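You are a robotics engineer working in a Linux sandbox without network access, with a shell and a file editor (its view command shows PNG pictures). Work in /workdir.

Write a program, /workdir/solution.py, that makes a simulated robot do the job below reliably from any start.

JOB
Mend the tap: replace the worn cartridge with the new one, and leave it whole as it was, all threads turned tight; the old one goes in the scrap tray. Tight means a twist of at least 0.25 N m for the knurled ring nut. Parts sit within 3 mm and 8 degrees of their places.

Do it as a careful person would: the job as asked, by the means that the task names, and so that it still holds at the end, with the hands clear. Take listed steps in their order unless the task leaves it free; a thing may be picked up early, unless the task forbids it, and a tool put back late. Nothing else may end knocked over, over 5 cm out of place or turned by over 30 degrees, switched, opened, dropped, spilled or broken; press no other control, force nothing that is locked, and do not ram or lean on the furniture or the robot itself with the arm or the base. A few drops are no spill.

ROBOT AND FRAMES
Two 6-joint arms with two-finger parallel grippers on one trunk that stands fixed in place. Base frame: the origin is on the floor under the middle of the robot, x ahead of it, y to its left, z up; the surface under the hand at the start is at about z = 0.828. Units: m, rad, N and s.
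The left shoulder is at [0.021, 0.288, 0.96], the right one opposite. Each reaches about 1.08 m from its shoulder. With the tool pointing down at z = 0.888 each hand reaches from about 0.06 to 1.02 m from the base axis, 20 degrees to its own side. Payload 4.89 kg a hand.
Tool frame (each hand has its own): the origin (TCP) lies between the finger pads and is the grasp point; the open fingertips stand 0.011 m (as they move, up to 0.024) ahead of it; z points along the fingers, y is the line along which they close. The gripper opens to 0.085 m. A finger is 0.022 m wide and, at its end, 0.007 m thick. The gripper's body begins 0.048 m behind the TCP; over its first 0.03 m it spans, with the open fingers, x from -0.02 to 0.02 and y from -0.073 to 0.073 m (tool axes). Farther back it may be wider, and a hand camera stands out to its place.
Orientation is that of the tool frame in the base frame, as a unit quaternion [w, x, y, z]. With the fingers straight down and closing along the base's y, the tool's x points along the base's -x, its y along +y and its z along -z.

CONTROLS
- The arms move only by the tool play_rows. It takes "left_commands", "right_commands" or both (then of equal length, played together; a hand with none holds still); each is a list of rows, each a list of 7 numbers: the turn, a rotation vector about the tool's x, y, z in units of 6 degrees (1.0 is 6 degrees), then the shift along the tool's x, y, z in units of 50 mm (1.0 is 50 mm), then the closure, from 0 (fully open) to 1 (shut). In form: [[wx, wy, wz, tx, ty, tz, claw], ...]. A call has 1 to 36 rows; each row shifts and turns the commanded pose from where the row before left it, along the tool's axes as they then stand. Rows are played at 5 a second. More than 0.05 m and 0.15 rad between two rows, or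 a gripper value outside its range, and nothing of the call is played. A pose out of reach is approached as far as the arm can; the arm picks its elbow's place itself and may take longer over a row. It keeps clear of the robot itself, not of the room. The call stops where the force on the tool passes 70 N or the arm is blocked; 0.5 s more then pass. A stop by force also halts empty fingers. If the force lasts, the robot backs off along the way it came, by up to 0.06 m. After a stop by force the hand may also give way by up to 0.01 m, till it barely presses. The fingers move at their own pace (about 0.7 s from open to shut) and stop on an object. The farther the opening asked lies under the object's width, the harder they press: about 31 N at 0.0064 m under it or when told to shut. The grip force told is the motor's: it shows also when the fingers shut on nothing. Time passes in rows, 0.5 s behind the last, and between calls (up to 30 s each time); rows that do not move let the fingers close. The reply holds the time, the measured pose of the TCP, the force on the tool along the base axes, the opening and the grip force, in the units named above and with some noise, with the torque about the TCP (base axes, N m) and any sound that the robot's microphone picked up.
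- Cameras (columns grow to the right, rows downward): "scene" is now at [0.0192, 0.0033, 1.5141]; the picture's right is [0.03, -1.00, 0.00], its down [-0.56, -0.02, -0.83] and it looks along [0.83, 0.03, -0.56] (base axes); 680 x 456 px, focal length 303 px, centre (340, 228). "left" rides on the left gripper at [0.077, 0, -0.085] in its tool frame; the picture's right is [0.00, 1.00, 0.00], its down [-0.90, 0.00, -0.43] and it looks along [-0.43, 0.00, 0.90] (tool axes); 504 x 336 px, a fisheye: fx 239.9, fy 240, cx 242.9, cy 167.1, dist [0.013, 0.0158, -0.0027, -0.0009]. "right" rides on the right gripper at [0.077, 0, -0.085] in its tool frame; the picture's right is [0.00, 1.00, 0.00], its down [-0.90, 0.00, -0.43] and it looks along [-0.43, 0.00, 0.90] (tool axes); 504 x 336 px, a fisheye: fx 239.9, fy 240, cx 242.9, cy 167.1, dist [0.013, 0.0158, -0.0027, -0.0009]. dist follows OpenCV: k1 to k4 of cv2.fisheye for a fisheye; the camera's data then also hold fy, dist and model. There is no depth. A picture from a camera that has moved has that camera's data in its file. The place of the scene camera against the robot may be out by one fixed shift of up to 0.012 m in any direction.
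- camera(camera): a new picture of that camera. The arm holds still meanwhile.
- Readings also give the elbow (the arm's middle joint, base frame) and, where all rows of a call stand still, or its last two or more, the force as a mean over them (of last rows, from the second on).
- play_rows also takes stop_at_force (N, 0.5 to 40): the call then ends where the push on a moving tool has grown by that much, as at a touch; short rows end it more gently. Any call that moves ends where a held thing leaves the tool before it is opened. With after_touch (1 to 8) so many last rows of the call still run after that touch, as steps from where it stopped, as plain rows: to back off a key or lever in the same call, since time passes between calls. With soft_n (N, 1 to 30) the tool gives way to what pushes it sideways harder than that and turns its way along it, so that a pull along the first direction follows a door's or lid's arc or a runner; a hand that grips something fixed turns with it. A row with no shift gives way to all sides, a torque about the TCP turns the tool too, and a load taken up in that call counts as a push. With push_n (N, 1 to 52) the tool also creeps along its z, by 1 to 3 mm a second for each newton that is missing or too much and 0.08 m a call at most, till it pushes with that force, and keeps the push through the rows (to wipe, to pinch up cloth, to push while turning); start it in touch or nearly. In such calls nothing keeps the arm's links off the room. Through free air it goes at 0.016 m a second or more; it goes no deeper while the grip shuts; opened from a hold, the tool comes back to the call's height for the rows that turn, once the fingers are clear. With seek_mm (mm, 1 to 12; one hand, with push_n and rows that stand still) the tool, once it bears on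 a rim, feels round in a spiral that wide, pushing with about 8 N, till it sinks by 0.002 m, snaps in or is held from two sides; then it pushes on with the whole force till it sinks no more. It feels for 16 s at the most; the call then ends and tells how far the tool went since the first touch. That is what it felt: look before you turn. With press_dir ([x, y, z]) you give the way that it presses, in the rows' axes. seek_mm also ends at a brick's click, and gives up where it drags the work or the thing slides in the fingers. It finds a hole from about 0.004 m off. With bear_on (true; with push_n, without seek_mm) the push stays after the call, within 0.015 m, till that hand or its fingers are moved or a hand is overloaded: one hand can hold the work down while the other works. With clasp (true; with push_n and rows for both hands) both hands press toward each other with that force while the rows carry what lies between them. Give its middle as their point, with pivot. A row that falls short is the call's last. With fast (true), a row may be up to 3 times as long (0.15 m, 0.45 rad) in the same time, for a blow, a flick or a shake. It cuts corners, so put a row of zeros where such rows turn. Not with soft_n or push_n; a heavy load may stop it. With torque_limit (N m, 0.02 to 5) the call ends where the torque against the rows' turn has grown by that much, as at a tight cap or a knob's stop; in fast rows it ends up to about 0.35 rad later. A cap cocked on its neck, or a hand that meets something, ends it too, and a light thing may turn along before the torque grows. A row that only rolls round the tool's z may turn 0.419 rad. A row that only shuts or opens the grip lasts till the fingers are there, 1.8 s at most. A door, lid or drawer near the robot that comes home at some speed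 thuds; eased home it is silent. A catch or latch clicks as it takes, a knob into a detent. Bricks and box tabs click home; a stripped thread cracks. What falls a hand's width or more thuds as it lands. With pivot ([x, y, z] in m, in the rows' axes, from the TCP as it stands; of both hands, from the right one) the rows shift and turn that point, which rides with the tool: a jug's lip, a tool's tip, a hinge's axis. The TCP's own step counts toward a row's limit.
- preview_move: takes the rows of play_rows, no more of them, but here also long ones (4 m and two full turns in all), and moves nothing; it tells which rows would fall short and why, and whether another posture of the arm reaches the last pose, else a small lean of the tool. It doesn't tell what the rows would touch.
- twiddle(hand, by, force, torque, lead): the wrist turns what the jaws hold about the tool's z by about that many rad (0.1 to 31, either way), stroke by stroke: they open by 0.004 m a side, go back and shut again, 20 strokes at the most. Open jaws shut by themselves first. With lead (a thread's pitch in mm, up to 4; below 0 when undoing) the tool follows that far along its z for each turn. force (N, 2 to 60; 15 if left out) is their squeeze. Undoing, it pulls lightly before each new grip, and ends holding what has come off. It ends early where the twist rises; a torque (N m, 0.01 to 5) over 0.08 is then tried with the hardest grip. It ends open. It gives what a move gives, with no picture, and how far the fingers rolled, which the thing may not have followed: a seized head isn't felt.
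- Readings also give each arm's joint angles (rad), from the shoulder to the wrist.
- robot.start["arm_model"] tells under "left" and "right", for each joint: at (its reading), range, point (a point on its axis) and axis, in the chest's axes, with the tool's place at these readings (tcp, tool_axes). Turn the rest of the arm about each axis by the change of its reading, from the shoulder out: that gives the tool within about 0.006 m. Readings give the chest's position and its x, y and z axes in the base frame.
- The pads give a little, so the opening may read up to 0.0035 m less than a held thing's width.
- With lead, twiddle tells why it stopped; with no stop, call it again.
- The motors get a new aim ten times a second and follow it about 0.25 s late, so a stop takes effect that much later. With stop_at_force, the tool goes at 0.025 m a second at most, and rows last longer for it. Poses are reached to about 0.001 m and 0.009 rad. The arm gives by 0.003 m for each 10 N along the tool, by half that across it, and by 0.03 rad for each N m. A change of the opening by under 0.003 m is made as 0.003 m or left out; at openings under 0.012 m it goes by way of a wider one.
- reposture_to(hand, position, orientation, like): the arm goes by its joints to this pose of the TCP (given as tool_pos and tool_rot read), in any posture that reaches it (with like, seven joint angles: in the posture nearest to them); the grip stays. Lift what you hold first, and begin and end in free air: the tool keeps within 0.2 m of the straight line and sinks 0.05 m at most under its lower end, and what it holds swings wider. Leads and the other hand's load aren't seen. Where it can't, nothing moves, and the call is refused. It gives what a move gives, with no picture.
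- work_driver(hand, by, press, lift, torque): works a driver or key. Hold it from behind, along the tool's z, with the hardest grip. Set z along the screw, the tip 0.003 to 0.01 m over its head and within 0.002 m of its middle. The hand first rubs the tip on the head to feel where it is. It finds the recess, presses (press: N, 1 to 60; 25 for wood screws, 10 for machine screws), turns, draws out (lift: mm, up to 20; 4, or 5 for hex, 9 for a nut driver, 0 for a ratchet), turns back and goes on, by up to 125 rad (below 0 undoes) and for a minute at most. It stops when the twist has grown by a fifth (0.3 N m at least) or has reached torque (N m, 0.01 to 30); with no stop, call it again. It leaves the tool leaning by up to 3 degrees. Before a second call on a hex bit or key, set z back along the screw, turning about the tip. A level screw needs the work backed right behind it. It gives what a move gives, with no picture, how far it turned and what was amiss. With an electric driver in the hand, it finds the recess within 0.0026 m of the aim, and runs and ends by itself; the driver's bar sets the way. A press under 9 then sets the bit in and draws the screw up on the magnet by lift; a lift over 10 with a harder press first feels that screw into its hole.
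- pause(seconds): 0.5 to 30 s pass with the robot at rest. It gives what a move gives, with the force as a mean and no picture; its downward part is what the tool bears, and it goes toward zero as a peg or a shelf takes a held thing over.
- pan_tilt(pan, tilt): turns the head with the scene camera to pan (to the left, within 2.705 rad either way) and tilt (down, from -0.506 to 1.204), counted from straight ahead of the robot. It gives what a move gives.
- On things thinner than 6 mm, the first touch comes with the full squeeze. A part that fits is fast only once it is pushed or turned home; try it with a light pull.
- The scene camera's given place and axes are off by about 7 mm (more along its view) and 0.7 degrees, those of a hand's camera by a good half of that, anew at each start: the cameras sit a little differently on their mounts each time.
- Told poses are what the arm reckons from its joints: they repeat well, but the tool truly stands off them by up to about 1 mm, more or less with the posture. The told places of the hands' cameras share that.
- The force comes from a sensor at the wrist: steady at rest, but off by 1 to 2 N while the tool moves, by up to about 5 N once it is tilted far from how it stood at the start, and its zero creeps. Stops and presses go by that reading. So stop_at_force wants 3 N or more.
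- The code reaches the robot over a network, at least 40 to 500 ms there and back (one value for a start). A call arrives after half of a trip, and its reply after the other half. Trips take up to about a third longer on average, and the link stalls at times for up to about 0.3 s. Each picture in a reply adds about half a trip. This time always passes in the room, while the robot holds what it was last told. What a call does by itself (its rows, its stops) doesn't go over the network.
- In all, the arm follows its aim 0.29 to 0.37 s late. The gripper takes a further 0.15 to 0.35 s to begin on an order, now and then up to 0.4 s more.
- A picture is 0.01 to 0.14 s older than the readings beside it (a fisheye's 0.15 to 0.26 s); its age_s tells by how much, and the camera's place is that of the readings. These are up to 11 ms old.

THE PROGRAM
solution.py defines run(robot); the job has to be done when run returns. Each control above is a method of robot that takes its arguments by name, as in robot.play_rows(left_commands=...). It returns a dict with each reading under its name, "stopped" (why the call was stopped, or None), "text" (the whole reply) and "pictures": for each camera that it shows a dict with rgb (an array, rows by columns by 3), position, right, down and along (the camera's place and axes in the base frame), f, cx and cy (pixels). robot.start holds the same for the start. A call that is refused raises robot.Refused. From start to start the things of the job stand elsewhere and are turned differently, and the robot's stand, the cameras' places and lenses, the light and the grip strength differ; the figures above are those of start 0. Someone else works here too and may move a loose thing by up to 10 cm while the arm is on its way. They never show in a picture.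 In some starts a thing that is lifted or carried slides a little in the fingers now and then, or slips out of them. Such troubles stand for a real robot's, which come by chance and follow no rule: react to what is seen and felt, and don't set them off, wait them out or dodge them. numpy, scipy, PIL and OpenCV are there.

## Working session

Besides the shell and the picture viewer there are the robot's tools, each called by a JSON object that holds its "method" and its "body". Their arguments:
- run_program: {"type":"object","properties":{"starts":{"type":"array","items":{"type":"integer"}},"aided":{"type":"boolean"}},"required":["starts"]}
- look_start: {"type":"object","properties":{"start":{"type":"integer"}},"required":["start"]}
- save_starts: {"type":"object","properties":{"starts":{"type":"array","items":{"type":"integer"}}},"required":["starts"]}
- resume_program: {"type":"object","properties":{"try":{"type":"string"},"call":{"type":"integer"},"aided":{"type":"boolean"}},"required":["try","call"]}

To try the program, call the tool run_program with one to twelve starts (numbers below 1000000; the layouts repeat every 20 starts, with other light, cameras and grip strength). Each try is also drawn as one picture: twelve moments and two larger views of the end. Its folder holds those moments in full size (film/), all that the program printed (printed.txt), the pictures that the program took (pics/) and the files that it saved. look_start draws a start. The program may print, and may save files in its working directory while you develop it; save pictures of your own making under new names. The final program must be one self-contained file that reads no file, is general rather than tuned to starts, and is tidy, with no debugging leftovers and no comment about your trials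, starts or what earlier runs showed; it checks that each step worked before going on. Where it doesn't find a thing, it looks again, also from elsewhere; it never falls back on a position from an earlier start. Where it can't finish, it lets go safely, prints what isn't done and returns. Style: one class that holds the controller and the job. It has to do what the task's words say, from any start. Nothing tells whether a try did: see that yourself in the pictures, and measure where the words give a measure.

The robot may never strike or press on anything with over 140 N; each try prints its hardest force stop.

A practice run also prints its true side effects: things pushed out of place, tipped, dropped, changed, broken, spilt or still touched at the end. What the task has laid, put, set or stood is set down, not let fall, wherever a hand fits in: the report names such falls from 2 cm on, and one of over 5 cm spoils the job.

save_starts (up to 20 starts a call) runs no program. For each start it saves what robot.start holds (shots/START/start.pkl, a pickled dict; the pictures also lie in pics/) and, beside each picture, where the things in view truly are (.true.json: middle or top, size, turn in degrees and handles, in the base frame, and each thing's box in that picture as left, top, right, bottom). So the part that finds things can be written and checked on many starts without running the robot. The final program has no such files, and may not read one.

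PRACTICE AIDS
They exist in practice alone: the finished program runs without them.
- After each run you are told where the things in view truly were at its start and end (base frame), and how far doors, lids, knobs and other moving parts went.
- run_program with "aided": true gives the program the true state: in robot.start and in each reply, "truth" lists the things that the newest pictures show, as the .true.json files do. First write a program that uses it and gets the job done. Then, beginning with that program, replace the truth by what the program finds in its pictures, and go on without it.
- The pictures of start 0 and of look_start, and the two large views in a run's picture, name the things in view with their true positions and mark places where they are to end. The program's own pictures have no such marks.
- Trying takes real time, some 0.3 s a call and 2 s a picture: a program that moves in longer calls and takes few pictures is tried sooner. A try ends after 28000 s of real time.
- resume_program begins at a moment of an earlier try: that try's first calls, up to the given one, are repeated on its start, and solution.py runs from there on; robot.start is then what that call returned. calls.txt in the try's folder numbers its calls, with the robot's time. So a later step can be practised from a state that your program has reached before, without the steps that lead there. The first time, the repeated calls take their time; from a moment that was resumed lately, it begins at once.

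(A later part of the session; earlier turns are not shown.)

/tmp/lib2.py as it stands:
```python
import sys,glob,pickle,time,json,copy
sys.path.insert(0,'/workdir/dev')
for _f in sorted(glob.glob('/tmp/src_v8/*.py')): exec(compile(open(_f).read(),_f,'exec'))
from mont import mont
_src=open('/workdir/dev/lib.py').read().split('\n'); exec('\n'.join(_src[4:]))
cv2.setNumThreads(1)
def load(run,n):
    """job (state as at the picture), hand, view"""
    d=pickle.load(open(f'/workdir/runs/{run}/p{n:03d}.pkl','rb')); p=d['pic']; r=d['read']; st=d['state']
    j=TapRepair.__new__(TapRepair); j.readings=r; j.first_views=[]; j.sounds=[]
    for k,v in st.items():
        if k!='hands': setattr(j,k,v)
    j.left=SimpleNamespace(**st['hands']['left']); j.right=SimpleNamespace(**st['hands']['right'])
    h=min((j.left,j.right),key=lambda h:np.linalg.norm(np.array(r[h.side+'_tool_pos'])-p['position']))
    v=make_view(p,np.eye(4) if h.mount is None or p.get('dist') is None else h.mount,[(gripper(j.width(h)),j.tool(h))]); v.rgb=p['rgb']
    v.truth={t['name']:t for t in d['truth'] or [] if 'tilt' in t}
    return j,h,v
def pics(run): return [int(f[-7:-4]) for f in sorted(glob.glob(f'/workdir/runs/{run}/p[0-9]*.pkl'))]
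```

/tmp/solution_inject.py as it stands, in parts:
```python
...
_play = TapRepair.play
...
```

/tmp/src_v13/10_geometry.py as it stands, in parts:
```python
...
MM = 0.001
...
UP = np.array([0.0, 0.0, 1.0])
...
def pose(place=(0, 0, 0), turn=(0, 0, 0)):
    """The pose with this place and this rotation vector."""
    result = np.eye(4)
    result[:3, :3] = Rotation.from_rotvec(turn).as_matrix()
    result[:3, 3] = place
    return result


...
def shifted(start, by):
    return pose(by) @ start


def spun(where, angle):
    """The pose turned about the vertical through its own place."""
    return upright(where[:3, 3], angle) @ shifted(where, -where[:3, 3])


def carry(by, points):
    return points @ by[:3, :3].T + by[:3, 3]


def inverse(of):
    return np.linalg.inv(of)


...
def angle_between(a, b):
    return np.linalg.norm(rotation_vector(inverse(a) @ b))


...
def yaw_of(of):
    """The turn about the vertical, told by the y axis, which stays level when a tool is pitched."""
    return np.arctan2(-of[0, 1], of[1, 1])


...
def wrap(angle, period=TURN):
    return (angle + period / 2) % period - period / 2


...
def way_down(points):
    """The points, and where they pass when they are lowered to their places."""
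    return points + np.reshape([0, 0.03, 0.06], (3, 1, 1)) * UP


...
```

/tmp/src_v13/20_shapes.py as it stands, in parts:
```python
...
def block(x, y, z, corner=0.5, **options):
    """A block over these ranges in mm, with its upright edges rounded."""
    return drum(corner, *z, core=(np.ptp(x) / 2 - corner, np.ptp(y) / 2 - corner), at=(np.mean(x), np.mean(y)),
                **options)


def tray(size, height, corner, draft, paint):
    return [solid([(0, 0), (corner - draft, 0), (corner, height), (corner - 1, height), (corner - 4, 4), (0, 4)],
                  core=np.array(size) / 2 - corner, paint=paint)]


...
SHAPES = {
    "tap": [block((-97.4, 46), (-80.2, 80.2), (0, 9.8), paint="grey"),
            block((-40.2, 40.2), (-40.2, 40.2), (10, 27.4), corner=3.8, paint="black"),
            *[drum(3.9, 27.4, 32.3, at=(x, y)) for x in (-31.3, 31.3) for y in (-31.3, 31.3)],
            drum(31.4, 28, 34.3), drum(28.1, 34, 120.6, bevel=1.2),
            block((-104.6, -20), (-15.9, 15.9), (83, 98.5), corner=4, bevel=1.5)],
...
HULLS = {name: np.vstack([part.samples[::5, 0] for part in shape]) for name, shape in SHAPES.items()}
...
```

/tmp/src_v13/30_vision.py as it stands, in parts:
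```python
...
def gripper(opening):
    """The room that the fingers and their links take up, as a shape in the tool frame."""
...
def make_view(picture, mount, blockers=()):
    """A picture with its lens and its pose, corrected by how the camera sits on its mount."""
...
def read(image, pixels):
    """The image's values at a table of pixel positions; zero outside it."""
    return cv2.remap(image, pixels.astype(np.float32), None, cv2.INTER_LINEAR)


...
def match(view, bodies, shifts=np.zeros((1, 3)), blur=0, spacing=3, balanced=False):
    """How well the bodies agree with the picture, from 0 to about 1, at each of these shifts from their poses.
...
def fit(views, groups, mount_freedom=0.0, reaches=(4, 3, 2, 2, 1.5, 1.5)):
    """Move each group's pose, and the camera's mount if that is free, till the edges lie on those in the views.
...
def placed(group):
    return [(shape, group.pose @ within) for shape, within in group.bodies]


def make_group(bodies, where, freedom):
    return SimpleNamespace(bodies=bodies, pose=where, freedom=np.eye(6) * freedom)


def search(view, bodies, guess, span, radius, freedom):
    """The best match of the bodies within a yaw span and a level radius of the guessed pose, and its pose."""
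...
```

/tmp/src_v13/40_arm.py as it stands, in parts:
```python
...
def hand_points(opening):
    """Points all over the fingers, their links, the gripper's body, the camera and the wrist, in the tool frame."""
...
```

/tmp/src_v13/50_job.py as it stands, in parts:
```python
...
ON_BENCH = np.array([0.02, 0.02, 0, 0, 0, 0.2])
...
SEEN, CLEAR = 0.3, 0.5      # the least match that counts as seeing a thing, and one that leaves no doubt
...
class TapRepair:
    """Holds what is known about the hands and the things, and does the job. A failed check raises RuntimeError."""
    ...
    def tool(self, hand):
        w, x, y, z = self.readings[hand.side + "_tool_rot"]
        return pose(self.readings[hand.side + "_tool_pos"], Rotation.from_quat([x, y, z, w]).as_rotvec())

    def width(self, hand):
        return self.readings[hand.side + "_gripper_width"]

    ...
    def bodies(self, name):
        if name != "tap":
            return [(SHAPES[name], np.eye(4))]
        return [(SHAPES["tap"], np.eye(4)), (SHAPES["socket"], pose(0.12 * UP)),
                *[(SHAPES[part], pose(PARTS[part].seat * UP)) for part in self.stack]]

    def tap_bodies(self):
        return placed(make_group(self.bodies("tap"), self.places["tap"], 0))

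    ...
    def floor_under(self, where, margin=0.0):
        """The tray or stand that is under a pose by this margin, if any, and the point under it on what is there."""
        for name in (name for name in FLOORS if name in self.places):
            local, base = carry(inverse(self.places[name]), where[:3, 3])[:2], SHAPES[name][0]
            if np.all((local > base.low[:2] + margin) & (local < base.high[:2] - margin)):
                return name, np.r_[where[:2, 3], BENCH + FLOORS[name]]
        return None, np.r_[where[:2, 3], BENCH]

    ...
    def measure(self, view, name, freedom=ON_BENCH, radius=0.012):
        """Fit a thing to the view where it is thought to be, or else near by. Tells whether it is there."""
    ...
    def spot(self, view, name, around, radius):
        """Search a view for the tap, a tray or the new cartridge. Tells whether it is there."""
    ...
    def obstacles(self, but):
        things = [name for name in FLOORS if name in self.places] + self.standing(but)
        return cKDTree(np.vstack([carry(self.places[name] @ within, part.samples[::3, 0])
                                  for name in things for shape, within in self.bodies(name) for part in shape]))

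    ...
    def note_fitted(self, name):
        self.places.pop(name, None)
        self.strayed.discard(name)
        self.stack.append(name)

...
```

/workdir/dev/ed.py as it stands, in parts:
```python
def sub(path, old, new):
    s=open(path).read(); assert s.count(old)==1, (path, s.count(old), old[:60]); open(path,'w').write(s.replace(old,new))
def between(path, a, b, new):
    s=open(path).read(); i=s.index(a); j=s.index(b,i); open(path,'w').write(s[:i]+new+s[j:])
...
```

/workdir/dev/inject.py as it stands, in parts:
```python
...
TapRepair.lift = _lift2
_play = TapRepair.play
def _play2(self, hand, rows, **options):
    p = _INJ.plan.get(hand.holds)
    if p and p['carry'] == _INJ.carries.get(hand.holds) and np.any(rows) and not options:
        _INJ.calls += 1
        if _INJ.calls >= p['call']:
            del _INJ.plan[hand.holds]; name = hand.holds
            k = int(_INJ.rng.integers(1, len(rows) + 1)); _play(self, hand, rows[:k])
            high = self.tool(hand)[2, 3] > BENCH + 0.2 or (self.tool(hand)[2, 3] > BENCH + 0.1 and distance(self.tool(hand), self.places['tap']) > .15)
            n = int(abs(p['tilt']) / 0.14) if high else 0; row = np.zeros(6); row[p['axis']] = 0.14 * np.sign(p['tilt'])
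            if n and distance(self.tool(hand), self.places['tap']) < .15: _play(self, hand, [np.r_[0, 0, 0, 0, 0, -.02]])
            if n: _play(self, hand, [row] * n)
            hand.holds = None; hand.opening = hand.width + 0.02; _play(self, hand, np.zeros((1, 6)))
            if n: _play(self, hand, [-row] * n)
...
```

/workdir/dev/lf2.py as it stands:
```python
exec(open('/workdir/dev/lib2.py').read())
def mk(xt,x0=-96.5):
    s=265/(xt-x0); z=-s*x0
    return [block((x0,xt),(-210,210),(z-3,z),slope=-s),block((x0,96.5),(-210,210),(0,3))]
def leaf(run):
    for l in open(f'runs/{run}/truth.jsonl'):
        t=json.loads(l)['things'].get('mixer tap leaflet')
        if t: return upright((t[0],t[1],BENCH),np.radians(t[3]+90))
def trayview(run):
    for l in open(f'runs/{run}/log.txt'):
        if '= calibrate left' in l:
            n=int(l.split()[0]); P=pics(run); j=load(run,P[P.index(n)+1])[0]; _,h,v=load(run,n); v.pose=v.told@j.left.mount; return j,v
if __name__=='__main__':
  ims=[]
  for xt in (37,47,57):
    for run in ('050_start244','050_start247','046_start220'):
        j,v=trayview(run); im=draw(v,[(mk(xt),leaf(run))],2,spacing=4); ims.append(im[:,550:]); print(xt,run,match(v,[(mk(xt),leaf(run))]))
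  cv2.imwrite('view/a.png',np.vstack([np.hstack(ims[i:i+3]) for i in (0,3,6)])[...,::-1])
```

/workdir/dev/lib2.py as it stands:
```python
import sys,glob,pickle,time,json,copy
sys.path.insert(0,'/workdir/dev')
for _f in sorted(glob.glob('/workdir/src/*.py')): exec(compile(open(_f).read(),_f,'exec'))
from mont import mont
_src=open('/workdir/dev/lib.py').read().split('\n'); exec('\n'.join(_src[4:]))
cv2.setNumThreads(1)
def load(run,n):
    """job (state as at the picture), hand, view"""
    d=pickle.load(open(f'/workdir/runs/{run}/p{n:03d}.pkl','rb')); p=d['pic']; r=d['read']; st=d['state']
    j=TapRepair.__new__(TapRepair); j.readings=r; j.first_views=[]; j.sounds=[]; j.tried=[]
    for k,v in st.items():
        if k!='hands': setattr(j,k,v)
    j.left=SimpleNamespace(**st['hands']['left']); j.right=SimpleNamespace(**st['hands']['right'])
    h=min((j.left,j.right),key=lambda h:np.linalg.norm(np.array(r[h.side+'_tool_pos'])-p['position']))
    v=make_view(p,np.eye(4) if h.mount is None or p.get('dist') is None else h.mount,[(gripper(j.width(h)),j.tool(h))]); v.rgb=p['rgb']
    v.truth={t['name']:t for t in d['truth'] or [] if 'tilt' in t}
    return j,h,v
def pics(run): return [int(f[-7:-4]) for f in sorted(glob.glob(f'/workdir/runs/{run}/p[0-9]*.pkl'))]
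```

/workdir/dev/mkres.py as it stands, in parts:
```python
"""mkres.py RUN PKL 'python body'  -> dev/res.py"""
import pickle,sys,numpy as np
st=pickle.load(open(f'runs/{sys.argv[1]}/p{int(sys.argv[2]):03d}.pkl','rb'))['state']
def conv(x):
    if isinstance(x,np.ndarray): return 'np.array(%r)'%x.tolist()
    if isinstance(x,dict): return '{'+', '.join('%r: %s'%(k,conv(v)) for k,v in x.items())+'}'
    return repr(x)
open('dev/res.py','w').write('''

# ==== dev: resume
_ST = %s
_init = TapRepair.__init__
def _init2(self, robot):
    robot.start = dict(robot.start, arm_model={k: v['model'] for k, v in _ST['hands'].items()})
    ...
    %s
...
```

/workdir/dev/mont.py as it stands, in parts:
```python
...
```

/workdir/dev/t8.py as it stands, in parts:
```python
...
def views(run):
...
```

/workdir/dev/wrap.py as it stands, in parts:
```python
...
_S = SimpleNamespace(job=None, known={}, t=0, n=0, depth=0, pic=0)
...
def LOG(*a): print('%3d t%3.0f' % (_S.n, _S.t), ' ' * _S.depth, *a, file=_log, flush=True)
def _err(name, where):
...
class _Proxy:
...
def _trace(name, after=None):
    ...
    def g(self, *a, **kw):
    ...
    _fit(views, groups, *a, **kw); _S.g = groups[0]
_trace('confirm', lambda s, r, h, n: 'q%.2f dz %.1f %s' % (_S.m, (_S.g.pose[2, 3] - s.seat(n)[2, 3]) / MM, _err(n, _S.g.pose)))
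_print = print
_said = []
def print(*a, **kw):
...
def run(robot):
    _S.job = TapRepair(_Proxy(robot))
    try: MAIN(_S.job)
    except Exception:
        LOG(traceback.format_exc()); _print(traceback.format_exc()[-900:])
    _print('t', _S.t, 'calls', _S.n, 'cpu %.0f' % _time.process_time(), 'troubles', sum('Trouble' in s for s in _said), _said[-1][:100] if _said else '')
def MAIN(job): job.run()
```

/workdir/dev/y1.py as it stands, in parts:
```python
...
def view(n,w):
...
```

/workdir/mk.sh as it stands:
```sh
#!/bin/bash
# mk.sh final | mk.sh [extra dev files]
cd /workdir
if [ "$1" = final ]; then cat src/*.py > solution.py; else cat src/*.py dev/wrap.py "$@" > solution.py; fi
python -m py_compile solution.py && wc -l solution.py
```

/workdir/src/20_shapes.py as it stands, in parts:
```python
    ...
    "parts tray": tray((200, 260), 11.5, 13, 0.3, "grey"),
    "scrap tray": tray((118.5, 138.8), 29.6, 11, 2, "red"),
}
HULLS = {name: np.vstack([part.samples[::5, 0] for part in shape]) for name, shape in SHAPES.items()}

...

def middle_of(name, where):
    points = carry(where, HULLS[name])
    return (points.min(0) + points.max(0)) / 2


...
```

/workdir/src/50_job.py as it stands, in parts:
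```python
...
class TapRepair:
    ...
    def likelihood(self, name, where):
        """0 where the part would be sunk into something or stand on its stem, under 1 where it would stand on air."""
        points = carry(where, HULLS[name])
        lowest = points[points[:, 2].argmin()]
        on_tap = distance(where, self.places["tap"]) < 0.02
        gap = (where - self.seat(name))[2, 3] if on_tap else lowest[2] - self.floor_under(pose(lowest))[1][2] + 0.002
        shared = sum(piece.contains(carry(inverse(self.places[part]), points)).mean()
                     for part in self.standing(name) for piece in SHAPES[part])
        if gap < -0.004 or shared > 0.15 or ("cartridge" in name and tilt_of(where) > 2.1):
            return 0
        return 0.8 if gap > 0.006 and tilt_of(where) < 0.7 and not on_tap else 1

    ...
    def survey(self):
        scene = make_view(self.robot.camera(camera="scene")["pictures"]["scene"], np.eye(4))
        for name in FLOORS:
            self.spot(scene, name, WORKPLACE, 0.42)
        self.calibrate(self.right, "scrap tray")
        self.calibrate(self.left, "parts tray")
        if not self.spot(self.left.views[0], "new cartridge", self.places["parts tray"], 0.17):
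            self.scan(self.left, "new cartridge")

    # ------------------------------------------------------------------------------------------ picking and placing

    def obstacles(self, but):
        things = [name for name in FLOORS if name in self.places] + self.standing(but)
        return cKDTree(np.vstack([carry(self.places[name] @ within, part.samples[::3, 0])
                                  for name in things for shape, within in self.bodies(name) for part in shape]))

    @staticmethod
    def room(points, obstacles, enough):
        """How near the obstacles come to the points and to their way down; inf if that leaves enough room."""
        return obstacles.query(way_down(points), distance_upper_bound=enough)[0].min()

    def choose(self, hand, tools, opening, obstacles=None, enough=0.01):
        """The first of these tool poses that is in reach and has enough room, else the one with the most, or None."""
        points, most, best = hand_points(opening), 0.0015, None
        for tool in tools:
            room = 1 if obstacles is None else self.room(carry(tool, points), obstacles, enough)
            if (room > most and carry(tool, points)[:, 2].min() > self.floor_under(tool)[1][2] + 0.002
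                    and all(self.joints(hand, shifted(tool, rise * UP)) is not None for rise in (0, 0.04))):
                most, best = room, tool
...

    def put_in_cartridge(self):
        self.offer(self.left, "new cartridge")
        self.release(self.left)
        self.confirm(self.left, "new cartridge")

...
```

View /workdir/view/a.png

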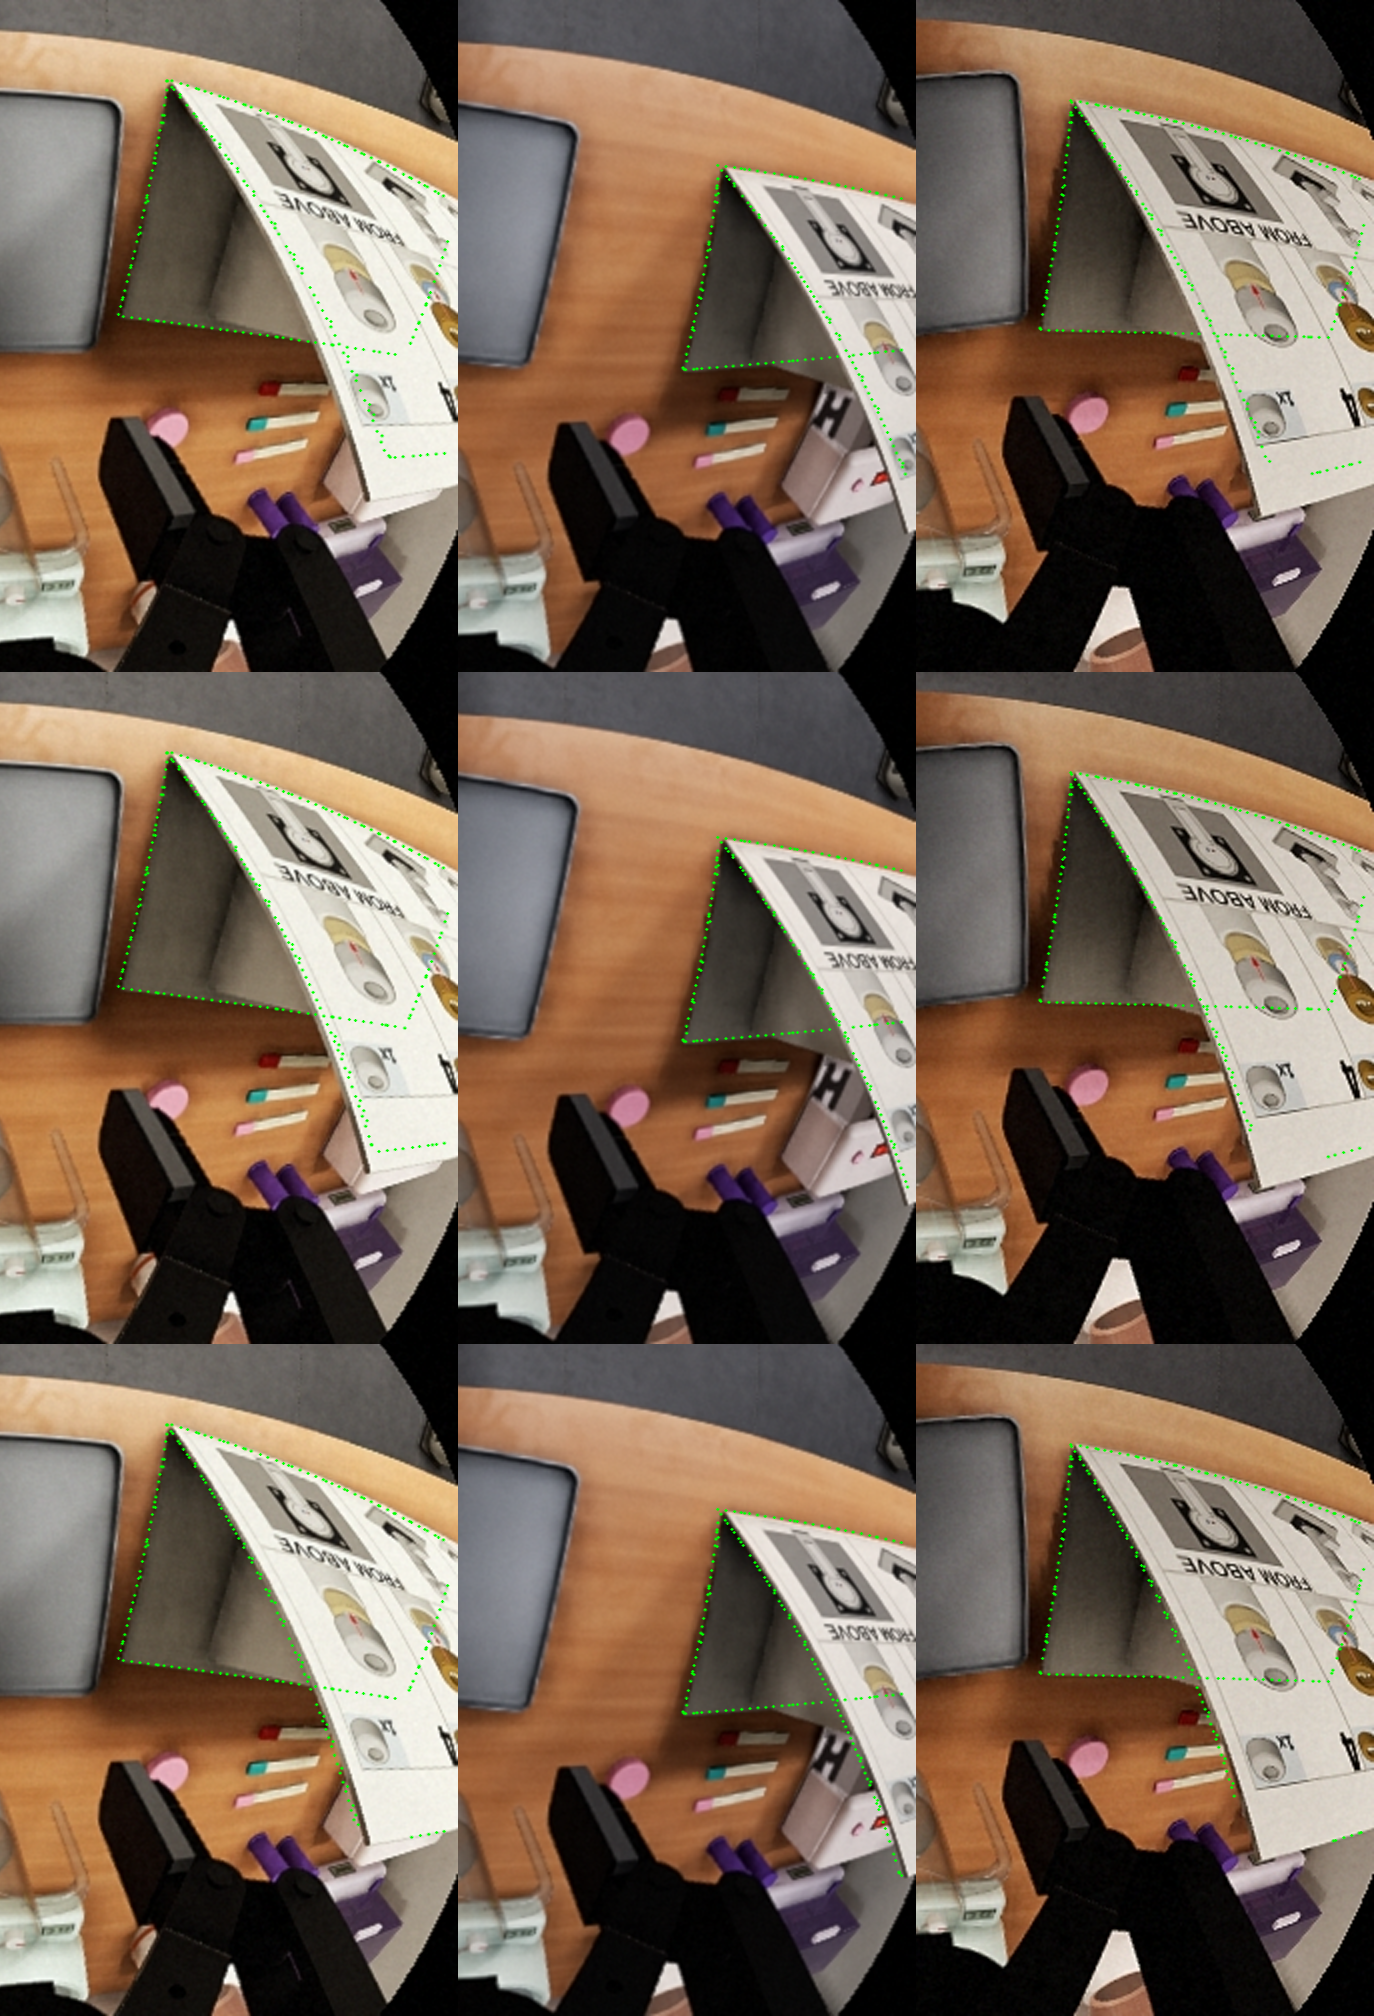

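```bash
cd /workdir; export OMP_NUM_THREADS=1 OPENBLAS_NUM_THREADS=1; cat dev/ed.py; grep -n "def way_down" -A6 src/10_geometry.py; grep -h "= confirm left lever" runs/04[4-9]*/log.txt runs/050*/log.txt | awk '{for(i=1;i<=NF;i++) if($i=="yaw") printf "%s ", $(i+1)}'; echo; grep -h "= confirm left lever" runs/04[4-9]*/log.txt runs/050*/log.txt | grep -o "q0\.[0-9]*" | sort | tr '\n' ' '
cat > dev/lf3.py <<'E'
__name__='x'
exec(open('/workdir/dev/lf2.py').read())
SHAPES['leaflet']=mk(54)
for run in sys.argv[1:]:
    run=run[5:]; T=leaf(run)
    j,v=trayview(run); t=time.time()
    s,w=search(v,[(SHAPES['leaflet'],np.eye(4))],pose(j.places['parts tray'][:3,3]+[0,0.43,0]),0.2,0.12,ON_BENCH)
    end=lambda W:carry(W,np.array([0,-.21,0.1]))
    print(run,'q%.2f'%s,None if T is None else ((end(w)-end(T))/MM, '%.1f'%np.degrees(angle_between(w,T))),'%.1fs'%(time.time()-t))
E
python dev/lf3.py runs/046_* runs/047_* runs/050_*
```

```text
def sub(path, old, new):
    s=open(path).read(); assert s.count(old)==1, (path, s.count(old), old[:60]); open(path,'w').write(s.replace(old,new))
def between(path, a, b, new):
    s=open(path).read(); i=s.index(a); j=s.index(b,i); open(path,'w').write(s[:i]+new+s[j:])
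G,S,V,J,W='src/10_geometry.py','src/20_shapes.py','src/30_vision.py','src/50_job.py','dev/wrap.py'
102:def way_down(points):
103-    """The points, and where they pass when they are lowered to their places."""
104-    return points + np.reshape([0, 0.03, 0.06], (3, 1, 1)) * UP
105-
106-
107-def grid(radius, step):
108-    """Level shifts, a step apart, that reach the radius on every side."""
-0.2 -0.1 0.8 0.3 -0.5 0.6 -2.2 -0.4 -0.2 -0.6 -0.3 0.2 0.3 0.1 -0.7 0.2 0.1 -1.3 1.5 -0.6 1.7 1.7 -0.9 0.8 -0.3 -0.5 0.4 -1.0 0.5 0.1 0.3 -0.7 0.1 -0.5 -0.7 0.6 -0.3 -1.7 -0.3 -0.1 -0.2 -0.2 -0.7 -0.0 -0.9 -0.4 -0.0 -0.4 0.5 
q0.50 q0.55 q0.56 q0.57 q0.57 q0.57 q0.57 q0.57 q0.58 q0.58 q0.58 q0.59 q0.59 q0.59 q0.60 q0.60 q0.60 q0.60 q0.60 q0.61 q0.61 q0.62 q0.62 q0.62 q0.62 q0.62 q0.64 q0.64 q0.64 q0.64 q0.64 q0.65 q0.65 q0.65 q0.65 q0.65 q0.66 q0.66 q0.66 q0.66 q0.67 q0.68 q0.68 q0.68 q0.68 q0.68 q0.69 q0.70 q0.72 046_start220 q0.69 (array([-1.18,  2.03,  0.  ]), '0.3') 0.2s
046_start221 q0.83 (array([-0.93,  1.89,  0.  ]), '0.2') 0.2s
046_start222 q0.82 (array([-1.82,  2.95,  0.  ]), '0.4') 0.2s
046_start223 q0.82 None 0.2s
046_start224 q0.75 (array([-0.29,  3.08,  0.  ]), '0.4') 0.2s
046_start225 q0.72 (array([-1.68,  3.05,  0.  ]), '0.3') 0.2s
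046_start226 q0.80 None 0.2s
046_start227 q0.74 (array([-1.71,  3.39,  0.  ]), '0.6') 0.2s
046_start228 q0.82 (array([0.58, 2.25, 0.  ]), '0.2') 0.2s
046_start229 q0.71 (array([-1.46,  2.15,  0.  ]), '0.2') 0.2s
046_start230 q0.78 (array([-2.16,  3.55,  0.  ]), '0.1') 0.2s
046_start231 q0.75 (array([-1.54,  3.57,  0.  ]), '0.6') 0.2s
047_start232 q0.70 (array([0.01, 1.31, 0.  ]), '0.0') 0.2s
047_start233 q0.79 (array([-1.26,  3.51,  0.  ]), '0.1') 0.2s
047_start234 q0.76 (array([-0.02,  3.33,  0.  ]), '0.3') 0.2s
047_start235 q0.83 (array([-1.68,  4.03,  0.  ]), '0.4') 0.2s
047_start236 q0.79 (array([-2.06,  3.31,  0.  ]), '0.6') 0.2s
047_start237 q0.81 (array([-2.57,  1.62,  0.  ]), '0.2') 0.2s
047_start238 q0.72 (array([-1.11,  1.69,  0.  ]), '0.5') 0.2s
047_start239 q0.72 (array([-2.52,  1.15,  0.  ]), '0.2') 0.2s
047_start240 q0.71 (array([0.85, 0.71, 0.  ]), '0.3') 0.2s
047_start241 q0.80 (array([-0.48,  1.62,  0.  ]), '0.1') 0.2s
047_start242 q0.83 (array([-0.75,  4.13,  0.  ]), '0.6') 0.2s
047_start243 q0.81 None 0.2s
050_start1006 q0.84 (array([-0.34,  4.81,  0.  ]), '0.2') 0.2s
050_start2013 q0.79 (array([0.15, 4.95, 0.  ]), '0.1') 0.2s
050_start2019 q0.79 (array([-2.3 ,  1.74,  0.  ]), '0.1') 0.2s
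050_start244 q0.74 (array([-0.02,  2.78,  0.  ]), '0.5') 0.2s
050_start245 q0.70 (array([-1.63,  2.88,  0.  ]), '0.2') 0.2s
050_start246 q0.82 (array([-0.74,  2.39,  0.  ]), '0.1') 0.2s
050_start247 q0.76 (array([0.1 , 4.77, 0.  ]), '0.6') 0.2s
050_start248 q0.84 (array([0.51, 2.18, 0.  ]), '0.4') 0.2s
050_start249 q0.73 (array([-1.73,  2.89,  0.  ]), '0.2') 0.2s
050_start250 q0.74 (array([-2.36,  3.47,  0.  ]), '0.3') 0.2s
050_start251 q0.80 (array([-3.34,  3.45,  0.  ]), '0.7') 0.2s
050_start252 q0.69 (array([-0.67,  1.76,  0.  ]), '0.0') 0.2s
```

```bash
cd /workdir; export OMP_NUM_THREADS=1 OPENBLAS_NUM_THREADS=1; sed -i 's/pose(j.places\[.parts tray.\]\[:3,3\]+\[0,0.43,0\]),0.2,0.12/pose(j.places["parts tray"][:3,3]),0.4,0.55/' dev/lf3.py; python dev/lf3.py runs/046_* runs/047_* | cut -c1-90
cat > dev/y3.py <<'E'
exec(open('/workdir/dev/lib2.py').read())
from PIL import Image
import re
def conf(j,view,name,turns):
    j.stack=[p for p in j.stack if p!=name]; view.blockers=view.blockers[:1]
    view.blockers.append((SHAPES[name], j.seat(name))); j.measure(view,'tap'); view.blockers[-1:]=j.tap_bodies()
    shifts = np.outer(np.arange(-2, 12) * MM, UP)
    res=[]
    for t in turns:
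        seat=spun(j.seat(name),t)
        where = shifted(seat, shifts[match(view, [(SHAPES[name], seat)], shifts).argmax()])
        group = make_group(j.bodies(name), where, [0.0001, 0.0001, 0.004, 0, 0, 0.1]); fit([view],[group])
        res.append((match(view,placed(group))[0],group.pose))
    s,w=max(res,key=first); return 'q%.2f dz%.1f yaw %.1f'%(s,(w-j.seat(name))[2,3]/MM,np.degrees(wrap(yaw_of(w)-yaw_of(j.seat(name)))))
T3=(0,-.04,.04,-.08,.08,-.12,.12)
run='050_start2019'
j,h,v=load(run,322); cam=inverse(j.tool(h))@v.told
p=json.load(open(f'runs/048_start2019/pics/464_left.json')); p['rgb']=np.array(Image.open(f'runs/048_start2019/pics/464_left.png').convert('RGB'))
v=make_view(p,h.mount); T=v.told@inverse(cam); v.blockers=[(gripper(0.0228),T)]
print('2019:',conf(j,v,'lever',(0,)),'|',conf(j,v,'lever',T3))
for run in sys.argv[1:]:
    for l in open(run+'/log.txt'):
        if '= confirm left lever' in l:
            j,h,v=load(run[5:],int(l.split()[0])); t=v.truth
            print(run,conf(j,v,'lever',(0,)),'|',conf(j,v,'lever',T3),'true',t['tap lever']['yaw']-t['spare mixer tap']['yaw'])
E
python dev/y3.py runs/046_* runs/047_* runs/050_*
```

```text
046_start220 q0.70 (array([-1.17,  2.03,  0.  ]), '0.3') 5.7s
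046_start221 q0.83 (array([-0.88,  1.88,  0.  ]), '0.1') 6.7s
046_start222 q0.82 (array([-1.79,  3.05,  0.  ]), '0.4') 5.4s
046_start223 q0.82 None 7.0s
046_start224 q0.75 (array([-0.28,  3.09,  0.  ]), '0.4') 6.6s
046_start225 q0.72 (array([-1.68,  3.05,  0.  ]), '0.3') 6.4s
046_start226 q0.80 None 5.7s
046_start227 q0.74 (array([-1.71,  3.38,  0.  ]), '0.6') 7.1s
046_start228 q0.82 (array([0.56, 2.25, 0.  ]), '0.2') 5.9s
046_start229 q0.71 (array([-1.45,  2.15,  0.  ]), '0.2') 5.7s
046_start230 q0.78 (array([-2.15,  3.54,  0.  ]), '0.1') 5.4s
046_start231 q0.75 (array([-1.57,  3.55,  0.  ]), '0.6') 6.1s
047_start232 q0.70 (array([0.  , 1.32, 0.  ]), '0.0') 6.4s
047_start233 q0.79 (array([-1.27,  3.5 ,  0.  ]), '0.1') 6.5s
047_start234 q0.76 (array([-0.03,  3.31,  0.  ]), '0.3') 6.3s
047_start235 q0.83 (array([-1.76,  4.04,  0.  ]), '0.3') 6.4s
047_start236 q0.80 (array([-2.07,  3.27,  0.  ]), '0.6') 6.0s
047_start237 q0.81 (array([-2.54,  1.69,  0.  ]), '0.2') 6.1s
047_start238 q0.72 (array([-1.07,  1.77,  0.  ]), '0.5') 5.7s
047_start239 q0.72 (array([-2.52,  1.16,  0.  ]), '0.2') 6.3s
047_start240 q0.71 (array([0.84, 0.71, 0.  ]), '0.3') 5.9s
047_start241 q0.80 (array([-0.47,  1.63,  0.  ]), '0.1') 6.1s
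047_start242 q0.83 (array([-0.77,  4.1 ,  0.  ]), '0.6') 7.1s
047_start243 q0.81 None 6.0s
2019: q0.37 dz0.5 yaw 0.6 | q0.68 dz0.2 yaw -4.0
runs/046_start220 q0.58 dz0.0 yaw -0.3 | q0.58 dz-0.0 yaw -0.3 true -1.0
runs/046_start221 q0.64 dz0.3 yaw -0.3 | q0.64 dz0.3 yaw -0.3 true -1.0
runs/046_start222 q0.62 dz0.2 yaw -0.1 | q0.63 dz-0.3 yaw -0.0 true 0.0
runs/046_start223 q0.67 dz0.6 yaw 0.3 | q0.66 dz0.5 yaw 0.3 true 0.0
runs/046_start224 q0.68 dz0.8 yaw 0.1 | q0.67 dz0.8 yaw 0.1 true 0.0
runs/046_start225 q0.72 dz0.6 yaw -0.4 | q0.73 dz0.6 yaw -0.3 true 1.0
runs/046_start226 q0.56 dz-3.5 yaw 0.5 | q0.56 dz-3.5 yaw 0.5 true -1.0
runs/046_start227 q0.60 dz-0.1 yaw 0.0 | q0.60 dz-0.1 yaw 0.0 true 0.0
runs/046_start228 q0.57 dz-1.3 yaw 0.7 | q0.57 dz-2.1 yaw 0.8 true -1.0
runs/046_start229 q0.59 dz0.8 yaw -0.1 | q0.72 dz0.1 yaw -2.6 true -1.0
runs/046_start230 q0.57 dz-0.4 yaw 0.1 | q0.57 dz-0.3 yaw -0.1 true 1.0
runs/046_start231 q0.58 dz-2.4 yaw 0.3 | q0.67 dz-0.7 yaw -1.5 true 0.0
runs/047_start232 q0.59 dz-0.2 yaw -0.8 | q0.61 dz-0.2 yaw -0.8 true -1.0
runs/047_start233 q0.65 dz0.2 yaw -0.5 | q0.66 dz0.3 yaw -0.6 true 0.0
runs/047_start234 q0.66 dz-0.8 yaw -0.1 | q0.66 dz-0.9 yaw -0.1 true -1.0
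runs/047_start235 q0.65 dz-0.1 yaw -0.3 | q0.66 dz-0.3 yaw -0.2 true 1.0
runs/047_start236 q0.50 dz-1.0 yaw 0.4 | q0.56 dz-1.5 yaw -2.3 true 0.0
runs/047_start237 q0.60 dz0.3 yaw 0.4 | q0.60 dz0.3 yaw 0.4 true 0.0
runs/047_start238 q0.65 dz0.3 yaw 0.4 | q0.67 dz0.6 yaw -1.2 true 0.0
runs/047_start239 q0.68 dz-0.7 yaw -0.1 | q0.68 dz-0.7 yaw -0.1 true 1.0
runs/047_start240 q0.62 dz-0.1 yaw -0.3 | q0.62 dz-0.2 yaw -0.3 true -1.0
runs/047_start241 q0.60 dz-0.2 yaw 0.4 | q0.59 dz0.0 yaw 0.4 true 1.0
runs/047_start242 q0.69 dz-0.3 yaw -0.4 | q0.69 dz-0.3 yaw -0.5 true 0.0
runs/047_start243 q0.57 dz0.6 yaw -0.3 | q0.63 dz0.2 yaw -2.1 true -1.0
runs/050_start1006 q0.64 dz-0.6 yaw -0.7 | q0.59 dz-0.4 yaw 0.6 true 1.0
runs/050_start2013 q0.65 dz-0.1 yaw -0.2 | q0.65 dz-0.1 yaw -0.2 true 0.0
runs/050_start2019 q0.64 dz0.2 yaw -0.3 | q0.64 dz0.2 yaw -0.3 true 0.0
runs/050_start244 q0.62 dz0.4 yaw -0.1 | q0.62 dz0.4 yaw -0.1 true 0.0
runs/050_start245 q0.62 dz-2.1 yaw -0.4 | q0.67 dz0.6 yaw -0.4 true 0.0
runs/050_start246 q0.60 dz0.1 yaw -0.4 | q0.60 dz-0.2 yaw -1.8 true 0.0
runs/050_start247 q0.59 dz0.2 yaw -0.4 | q0.60 dz0.2 yaw -0.5 true -1.0
runs/050_start248 q0.61 dz-0.2 yaw 0.3 | q0.63 dz-1.1 yaw -1.3 true 1.0
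runs/050_start249 q0.68 dz0.7 yaw -0.8 | q0.69 dz0.6 yaw -0.8 true 0.0
runs/050_start250 q0.64 dz0.2 yaw 0.1 | q0.65 dz0.3 yaw 0.1 true 0.0
runs/050_start251 q0.68 dz-0.1 yaw 0.4 | q0.68 dz-0.0 yaw 0.4 true 1.0
runs/050_start252 q0.62 dz0.2 yaw 0.1 | q0.62 dz0.3 yaw 0.2 true -1.0
```

```bash
cd /workdir; export OMP_NUM_THREADS=1 OPENBLAS_NUM_THREADS=1; python - <<'E'
exec(open('dev/ed.py').read())
sub(S,'''    "scrap tray": tray((118.5, 138.8), 29.6, 11, 2, "red"),
}''','''    "scrap tray": tray((118.5, 138.8), 29.6, 11, 2, "red"),
    "leaflet": [block((-96.5, 54), (-210, 210), (167, 170), slope=-1.76), block((-96.5, 96.5), (-210, 210), (0, 3))],
}''')
sub(S,'''def middle_of(name, where):''','''def off_leaflet(points):
    """How far points, given in the leaflet's frame, keep from its leaning sheet and from the room under that."""
    x, y, z = np.moveaxis(points, -1, 0)
    return np.max([np.abs(y) - 0.21, x - 0.054, z - 0.265, 0.494 * z - 0.869 * (x + 0.0965)], 0).min()


def middle_of(name, where):''')
sub(J,'''    @staticmethod
    def room(points, obstacles, enough):
        """How near the obstacles come to the points and to their way down; inf if that leaves enough room."""
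        return obstacles.query(way_down(points), distance_upper_bound=enough)[0].min()
''','''    def room(self, points, obstacles, enough):
        """How near the obstacles or the leaflet come to the points and their way down, measured till it is enough."""
        points = way_down(points)
        room = obstacles.query(points, distance_upper_bound=enough)[0].min()
        if "leaflet" in self.places:
            room = min(room, max(off_leaflet(carry(inverse(self.places["leaflet"]), points)) - 0.008, 0))
        return room
''')
sub(J,'''        if not self.spot(self.left.views[0], "new cartridge", self.places["parts tray"], 0.17):
''','''        view, tray = self.left.views[0], self.places["parts tray"]
        score, where = search(view, self.bodies("leaflet"), pose(tray[:3, 3]), 0.4, 0.55, ON_BENCH)
        if score > CLEAR:
            self.places["leaflet"] = where
        if not self.spot(view, "new cartridge", tray, 0.17):
''')
sub(J,'''        gap = (where - self.seat(name))[2, 3] if on_tap else lowest[2] - self.floor_under(pose(lowest))[1][2] + 0.002
''','''        gap = (carry(where - self.seat(name), 0.008 * UP)[2] if on_tap
               else lowest[2] - self.floor_under(pose(lowest))[1][2] + 0.002)
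''')
between(J,'''        shifts = np.outer(np.arange(-2, 12) * MM, UP)
        where = shifted(self.seat(name)''','''    def put_in_cartridge''','''        shifts, results = np.outer(np.arange(-2, 12) * MM, UP), []
        for turn in np.arange(-3, 4) * 0.05 if name == "lever" else (0,):
            where = spun(self.seat(name), turn)
            where = shifted(where, shifts[match(view, [(SHAPES[name], where)], shifts).argmax()])
            group = make_group(self.bodies(name), where, [0.0001, 0.0001, 0.004, 0, 0, 0.1])
            fit([view], [group])
            results.append((match(view, placed(group))[0], group.pose))
        score, self.places[name] = max(results, key=first)
        turned = name == "lever" and angle_between(self.places[name], self.seat(name)) > 0.085
        if score < 0.7 * SEEN or self.places[name][2, 3] > self.seat(name)[2, 3] + 0.003 or turned:
            self.strayed.add(name)
            raise RuntimeError(f"the {name} is not at its seat")
        self.note_fitted(name)

''')
sub(W,"""_trace('confirm', lambda s, r, h, n: 'q%.2f dz %.1f %s' % (_S.m, (_S.g.pose[2, 3] - s.seat(n)[2, 3]) / MM, _err(n, _S.g.pose)))""",
"""_nf = TapRepair.note_fitted
def _nf2(s, n):
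    _S.last = s.places.get(n); _nf(s, n)
TapRepair.note_fitted = _nf2
_trace('confirm', lambda s, r, h, n: 'dz %.1f %s' % ((_S.last[2, 3] - s.seat(n)[2, 3]) / MM, _err(n, _S.last)))""")
E
sed -n 1,40p src/10_geometry.py; ./mk.sh; python dev/i1.py 'lever|nut|dome|cartridge' runs/045_* runs/046_start220 runs/046_start221 2>&1 | grep tap
```

```text
"""Replace the cartridge of a mixer tap.

Lever, dome and ring nut are taken off and parked, the worn cartridge goes into the scrap tray, the new one is
put in, and the tap is built up again. Things are found by fitting shape models to the edges and colours in the
pictures. Poses are 4 x 4 matrices in the base frame; units are m, rad and N unless mm is said.
"""
from itertools import product
from types import SimpleNamespace

import cv2
import numpy as np
from scipy.spatial import cKDTree
from scipy.spatial.transform import Rotation

MM = 0.001
TURN = 2 * np.pi
UP = np.array([0.0, 0.0, 1.0])


# ---------------------------------------------------------------------------------------------- poses

def pose(place=(0, 0, 0), turn=(0, 0, 0)):
    """The pose with this place and this rotation vector."""
    result = np.eye(4)
    result[:3, :3] = Rotation.from_rotvec(turn).as_matrix()
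    result[:3, 3] = place
    return result


def upright(place, yaw=0.0):
    return pose(place, yaw * UP)


def shifted(start, by):
    return pose(by) @ start


def spun(where, angle):
    """The pose turned about the vertical through its own place."""
    return upright(where[:3, 3], angle) @ shifted(where, -where[:3, 3])
1608 solution.py
045_start201 11 lever tap old 0.50 new 0.50 TRUE  e2 tilt 79/83 2 8s
```

```bash
cd /workdir; export OMP_NUM_THREADS=1 OPENBLAS_NUM_THREADS=1; python - <<'E'
exec(open('dev/ed.py').read())
sub(J,'''        gap = (carry(where - self.seat(name), 0.008 * UP)[2] if on_tap
               else lowest[2] - self.floor_under(pose(lowest))[1][2] + 0.002)
''','''        gap = (carry(where, 0.008 * UP)[2] - carry(self.seat(name), 0.008 * UP)[2] if on_tap
               else lowest[2] - self.floor_under(pose(lowest))[1][2] + 0.002)
''')
sub(W,"_print = print\n","""_play = TapRepair.play
def _play2(s, h, rows, **kw):
    if 'leaflet' in s.places and h is s.left and np.any(rows):
        T = s.tool(h); P = hand_points(s.width(h)); d = 9
        if h.holds: P = np.vstack([P, carry(h.grip, HULLS[h.holds][::5])])
        for r in rows:
            T = T @ pose(r[3:], r[:3]); d = min(d, off_leaflet(carry(inverse(s.places['leaflet']) @ T, P)))
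        _S.leaf = min(getattr(_S, 'leaf', 9), d)
        if d < 0.012: LOG('LEAFLET %.0f' % (d / MM))
    return _play(s, h, rows, **kw)
TapRepair.play = _play2
_print = print
""")
sub(W,"'troubles', sum(","'leaf %.0f' % (getattr(_S, 'leaf', 9) / MM), 'troubles', sum(")
E
python dev/mkres.py 050_start244 296 "job.places['leaflet'] = upright((0.563, 0.710, BENCH), np.radians(-5)); job.strayed.add('lever'); job.left.opening = 0.016; job.places['lever'] = upright((0.563,0.4075,0.87),0)
    _c = TapRepair.confirm; once = [1]
    def c2(s, h, n):
        _c(s, h, n)
        if once:
            once.pop(); s.stack.remove(n); s.places[n] = _S.last; s.strayed.add(n); raise RuntimeError('forced')
    TapRepair.confirm = c2
    job.attempt('lever', lambda: job.press_on('lever'))"; ./mk.sh dev/res.py
```

```text
1641 solution.py
```

{"method": "resume_program", "body": {"try": "runs/050_start244", "call": 302, "aided": true}}

```text
start 244: the program ran to its end; ended at 953 s after 140 calls; force stops 0; side effects: none; picture: runs/051_start244/film.png
truly, at the start (base frame, m): spare mixer tap middle [0.559, 0.069, 0.895], turned -59.0 degrees; new cartridge middle [0.585, 0.251, 0.868], turned 61.0 degrees; cover dome middle [0.585, 0.085, 0.964], turned -59.0 degrees; tap lever middle [0.557, 0.068, 0.999], turned -59.0 degrees; scrap tray top [0.511, -0.137, 0.832], turned -99.0 degrees; tap parts tray middle [0.564, 0.34, 0.834], turned -90.0 degrees; scrap tray middle [0.511, -0.137, 0.843], turned -99.0 degrees; measuring jug middle [0.79, 0.37, 0.9], turned 110.0 degrees; reading glasses middle [0.76, 0.15, 0.849], turned -78.0 degrees
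truly, at the end (base frame, m): spare mixer tap middle [0.559, 0.069, 0.895], turned -59.0 degrees; cover dome middle [0.585, 0.085, 0.964], turned -59.0 degrees; tap lever middle [0.557, 0.068, 0.999], turned -59.0 degrees; worn cartridge middle [0.511, -0.141, 0.868], turned -70.0 degrees; scrap tray top [0.511, -0.137, 0.832], turned -99.0 degrees; mixer tap leaflet middle [0.561, 0.709, 0.961], turned -96.0 degrees
truly, parts that move: battery tester test button slides from 0 (shut) to 3 (open) mm: -0 at the start, -0 to -0 on the way, -0 at the end; ultraviolet box lid turns from 0 (shut) to 100 (open) degrees: -0 at the start, -0 to -0 on the way, -0 at the end; wax warmer heat dial turns from 0 (shut) to 180 (open) degrees: 0 at the start, 0 to 0 on the way, 0 at the end; top centre bench drawer slides from 0 (shut) to 380 (open) mm: 0 at the start, 0 to 0 on the way, 0 at the end; middle centre bench drawer slides from 0 (shut) to 380 (open) mm: 0 at the start, 0 to 0 on the way, 0 at the end; top right bench drawer slides from 0 (shut) to 380 (open) mm: 0 at the start, 0 to 0 on the way, 0 at the end
t 953.0 calls 140 cpu 93 leaf 10 troubles 2 DONE
```

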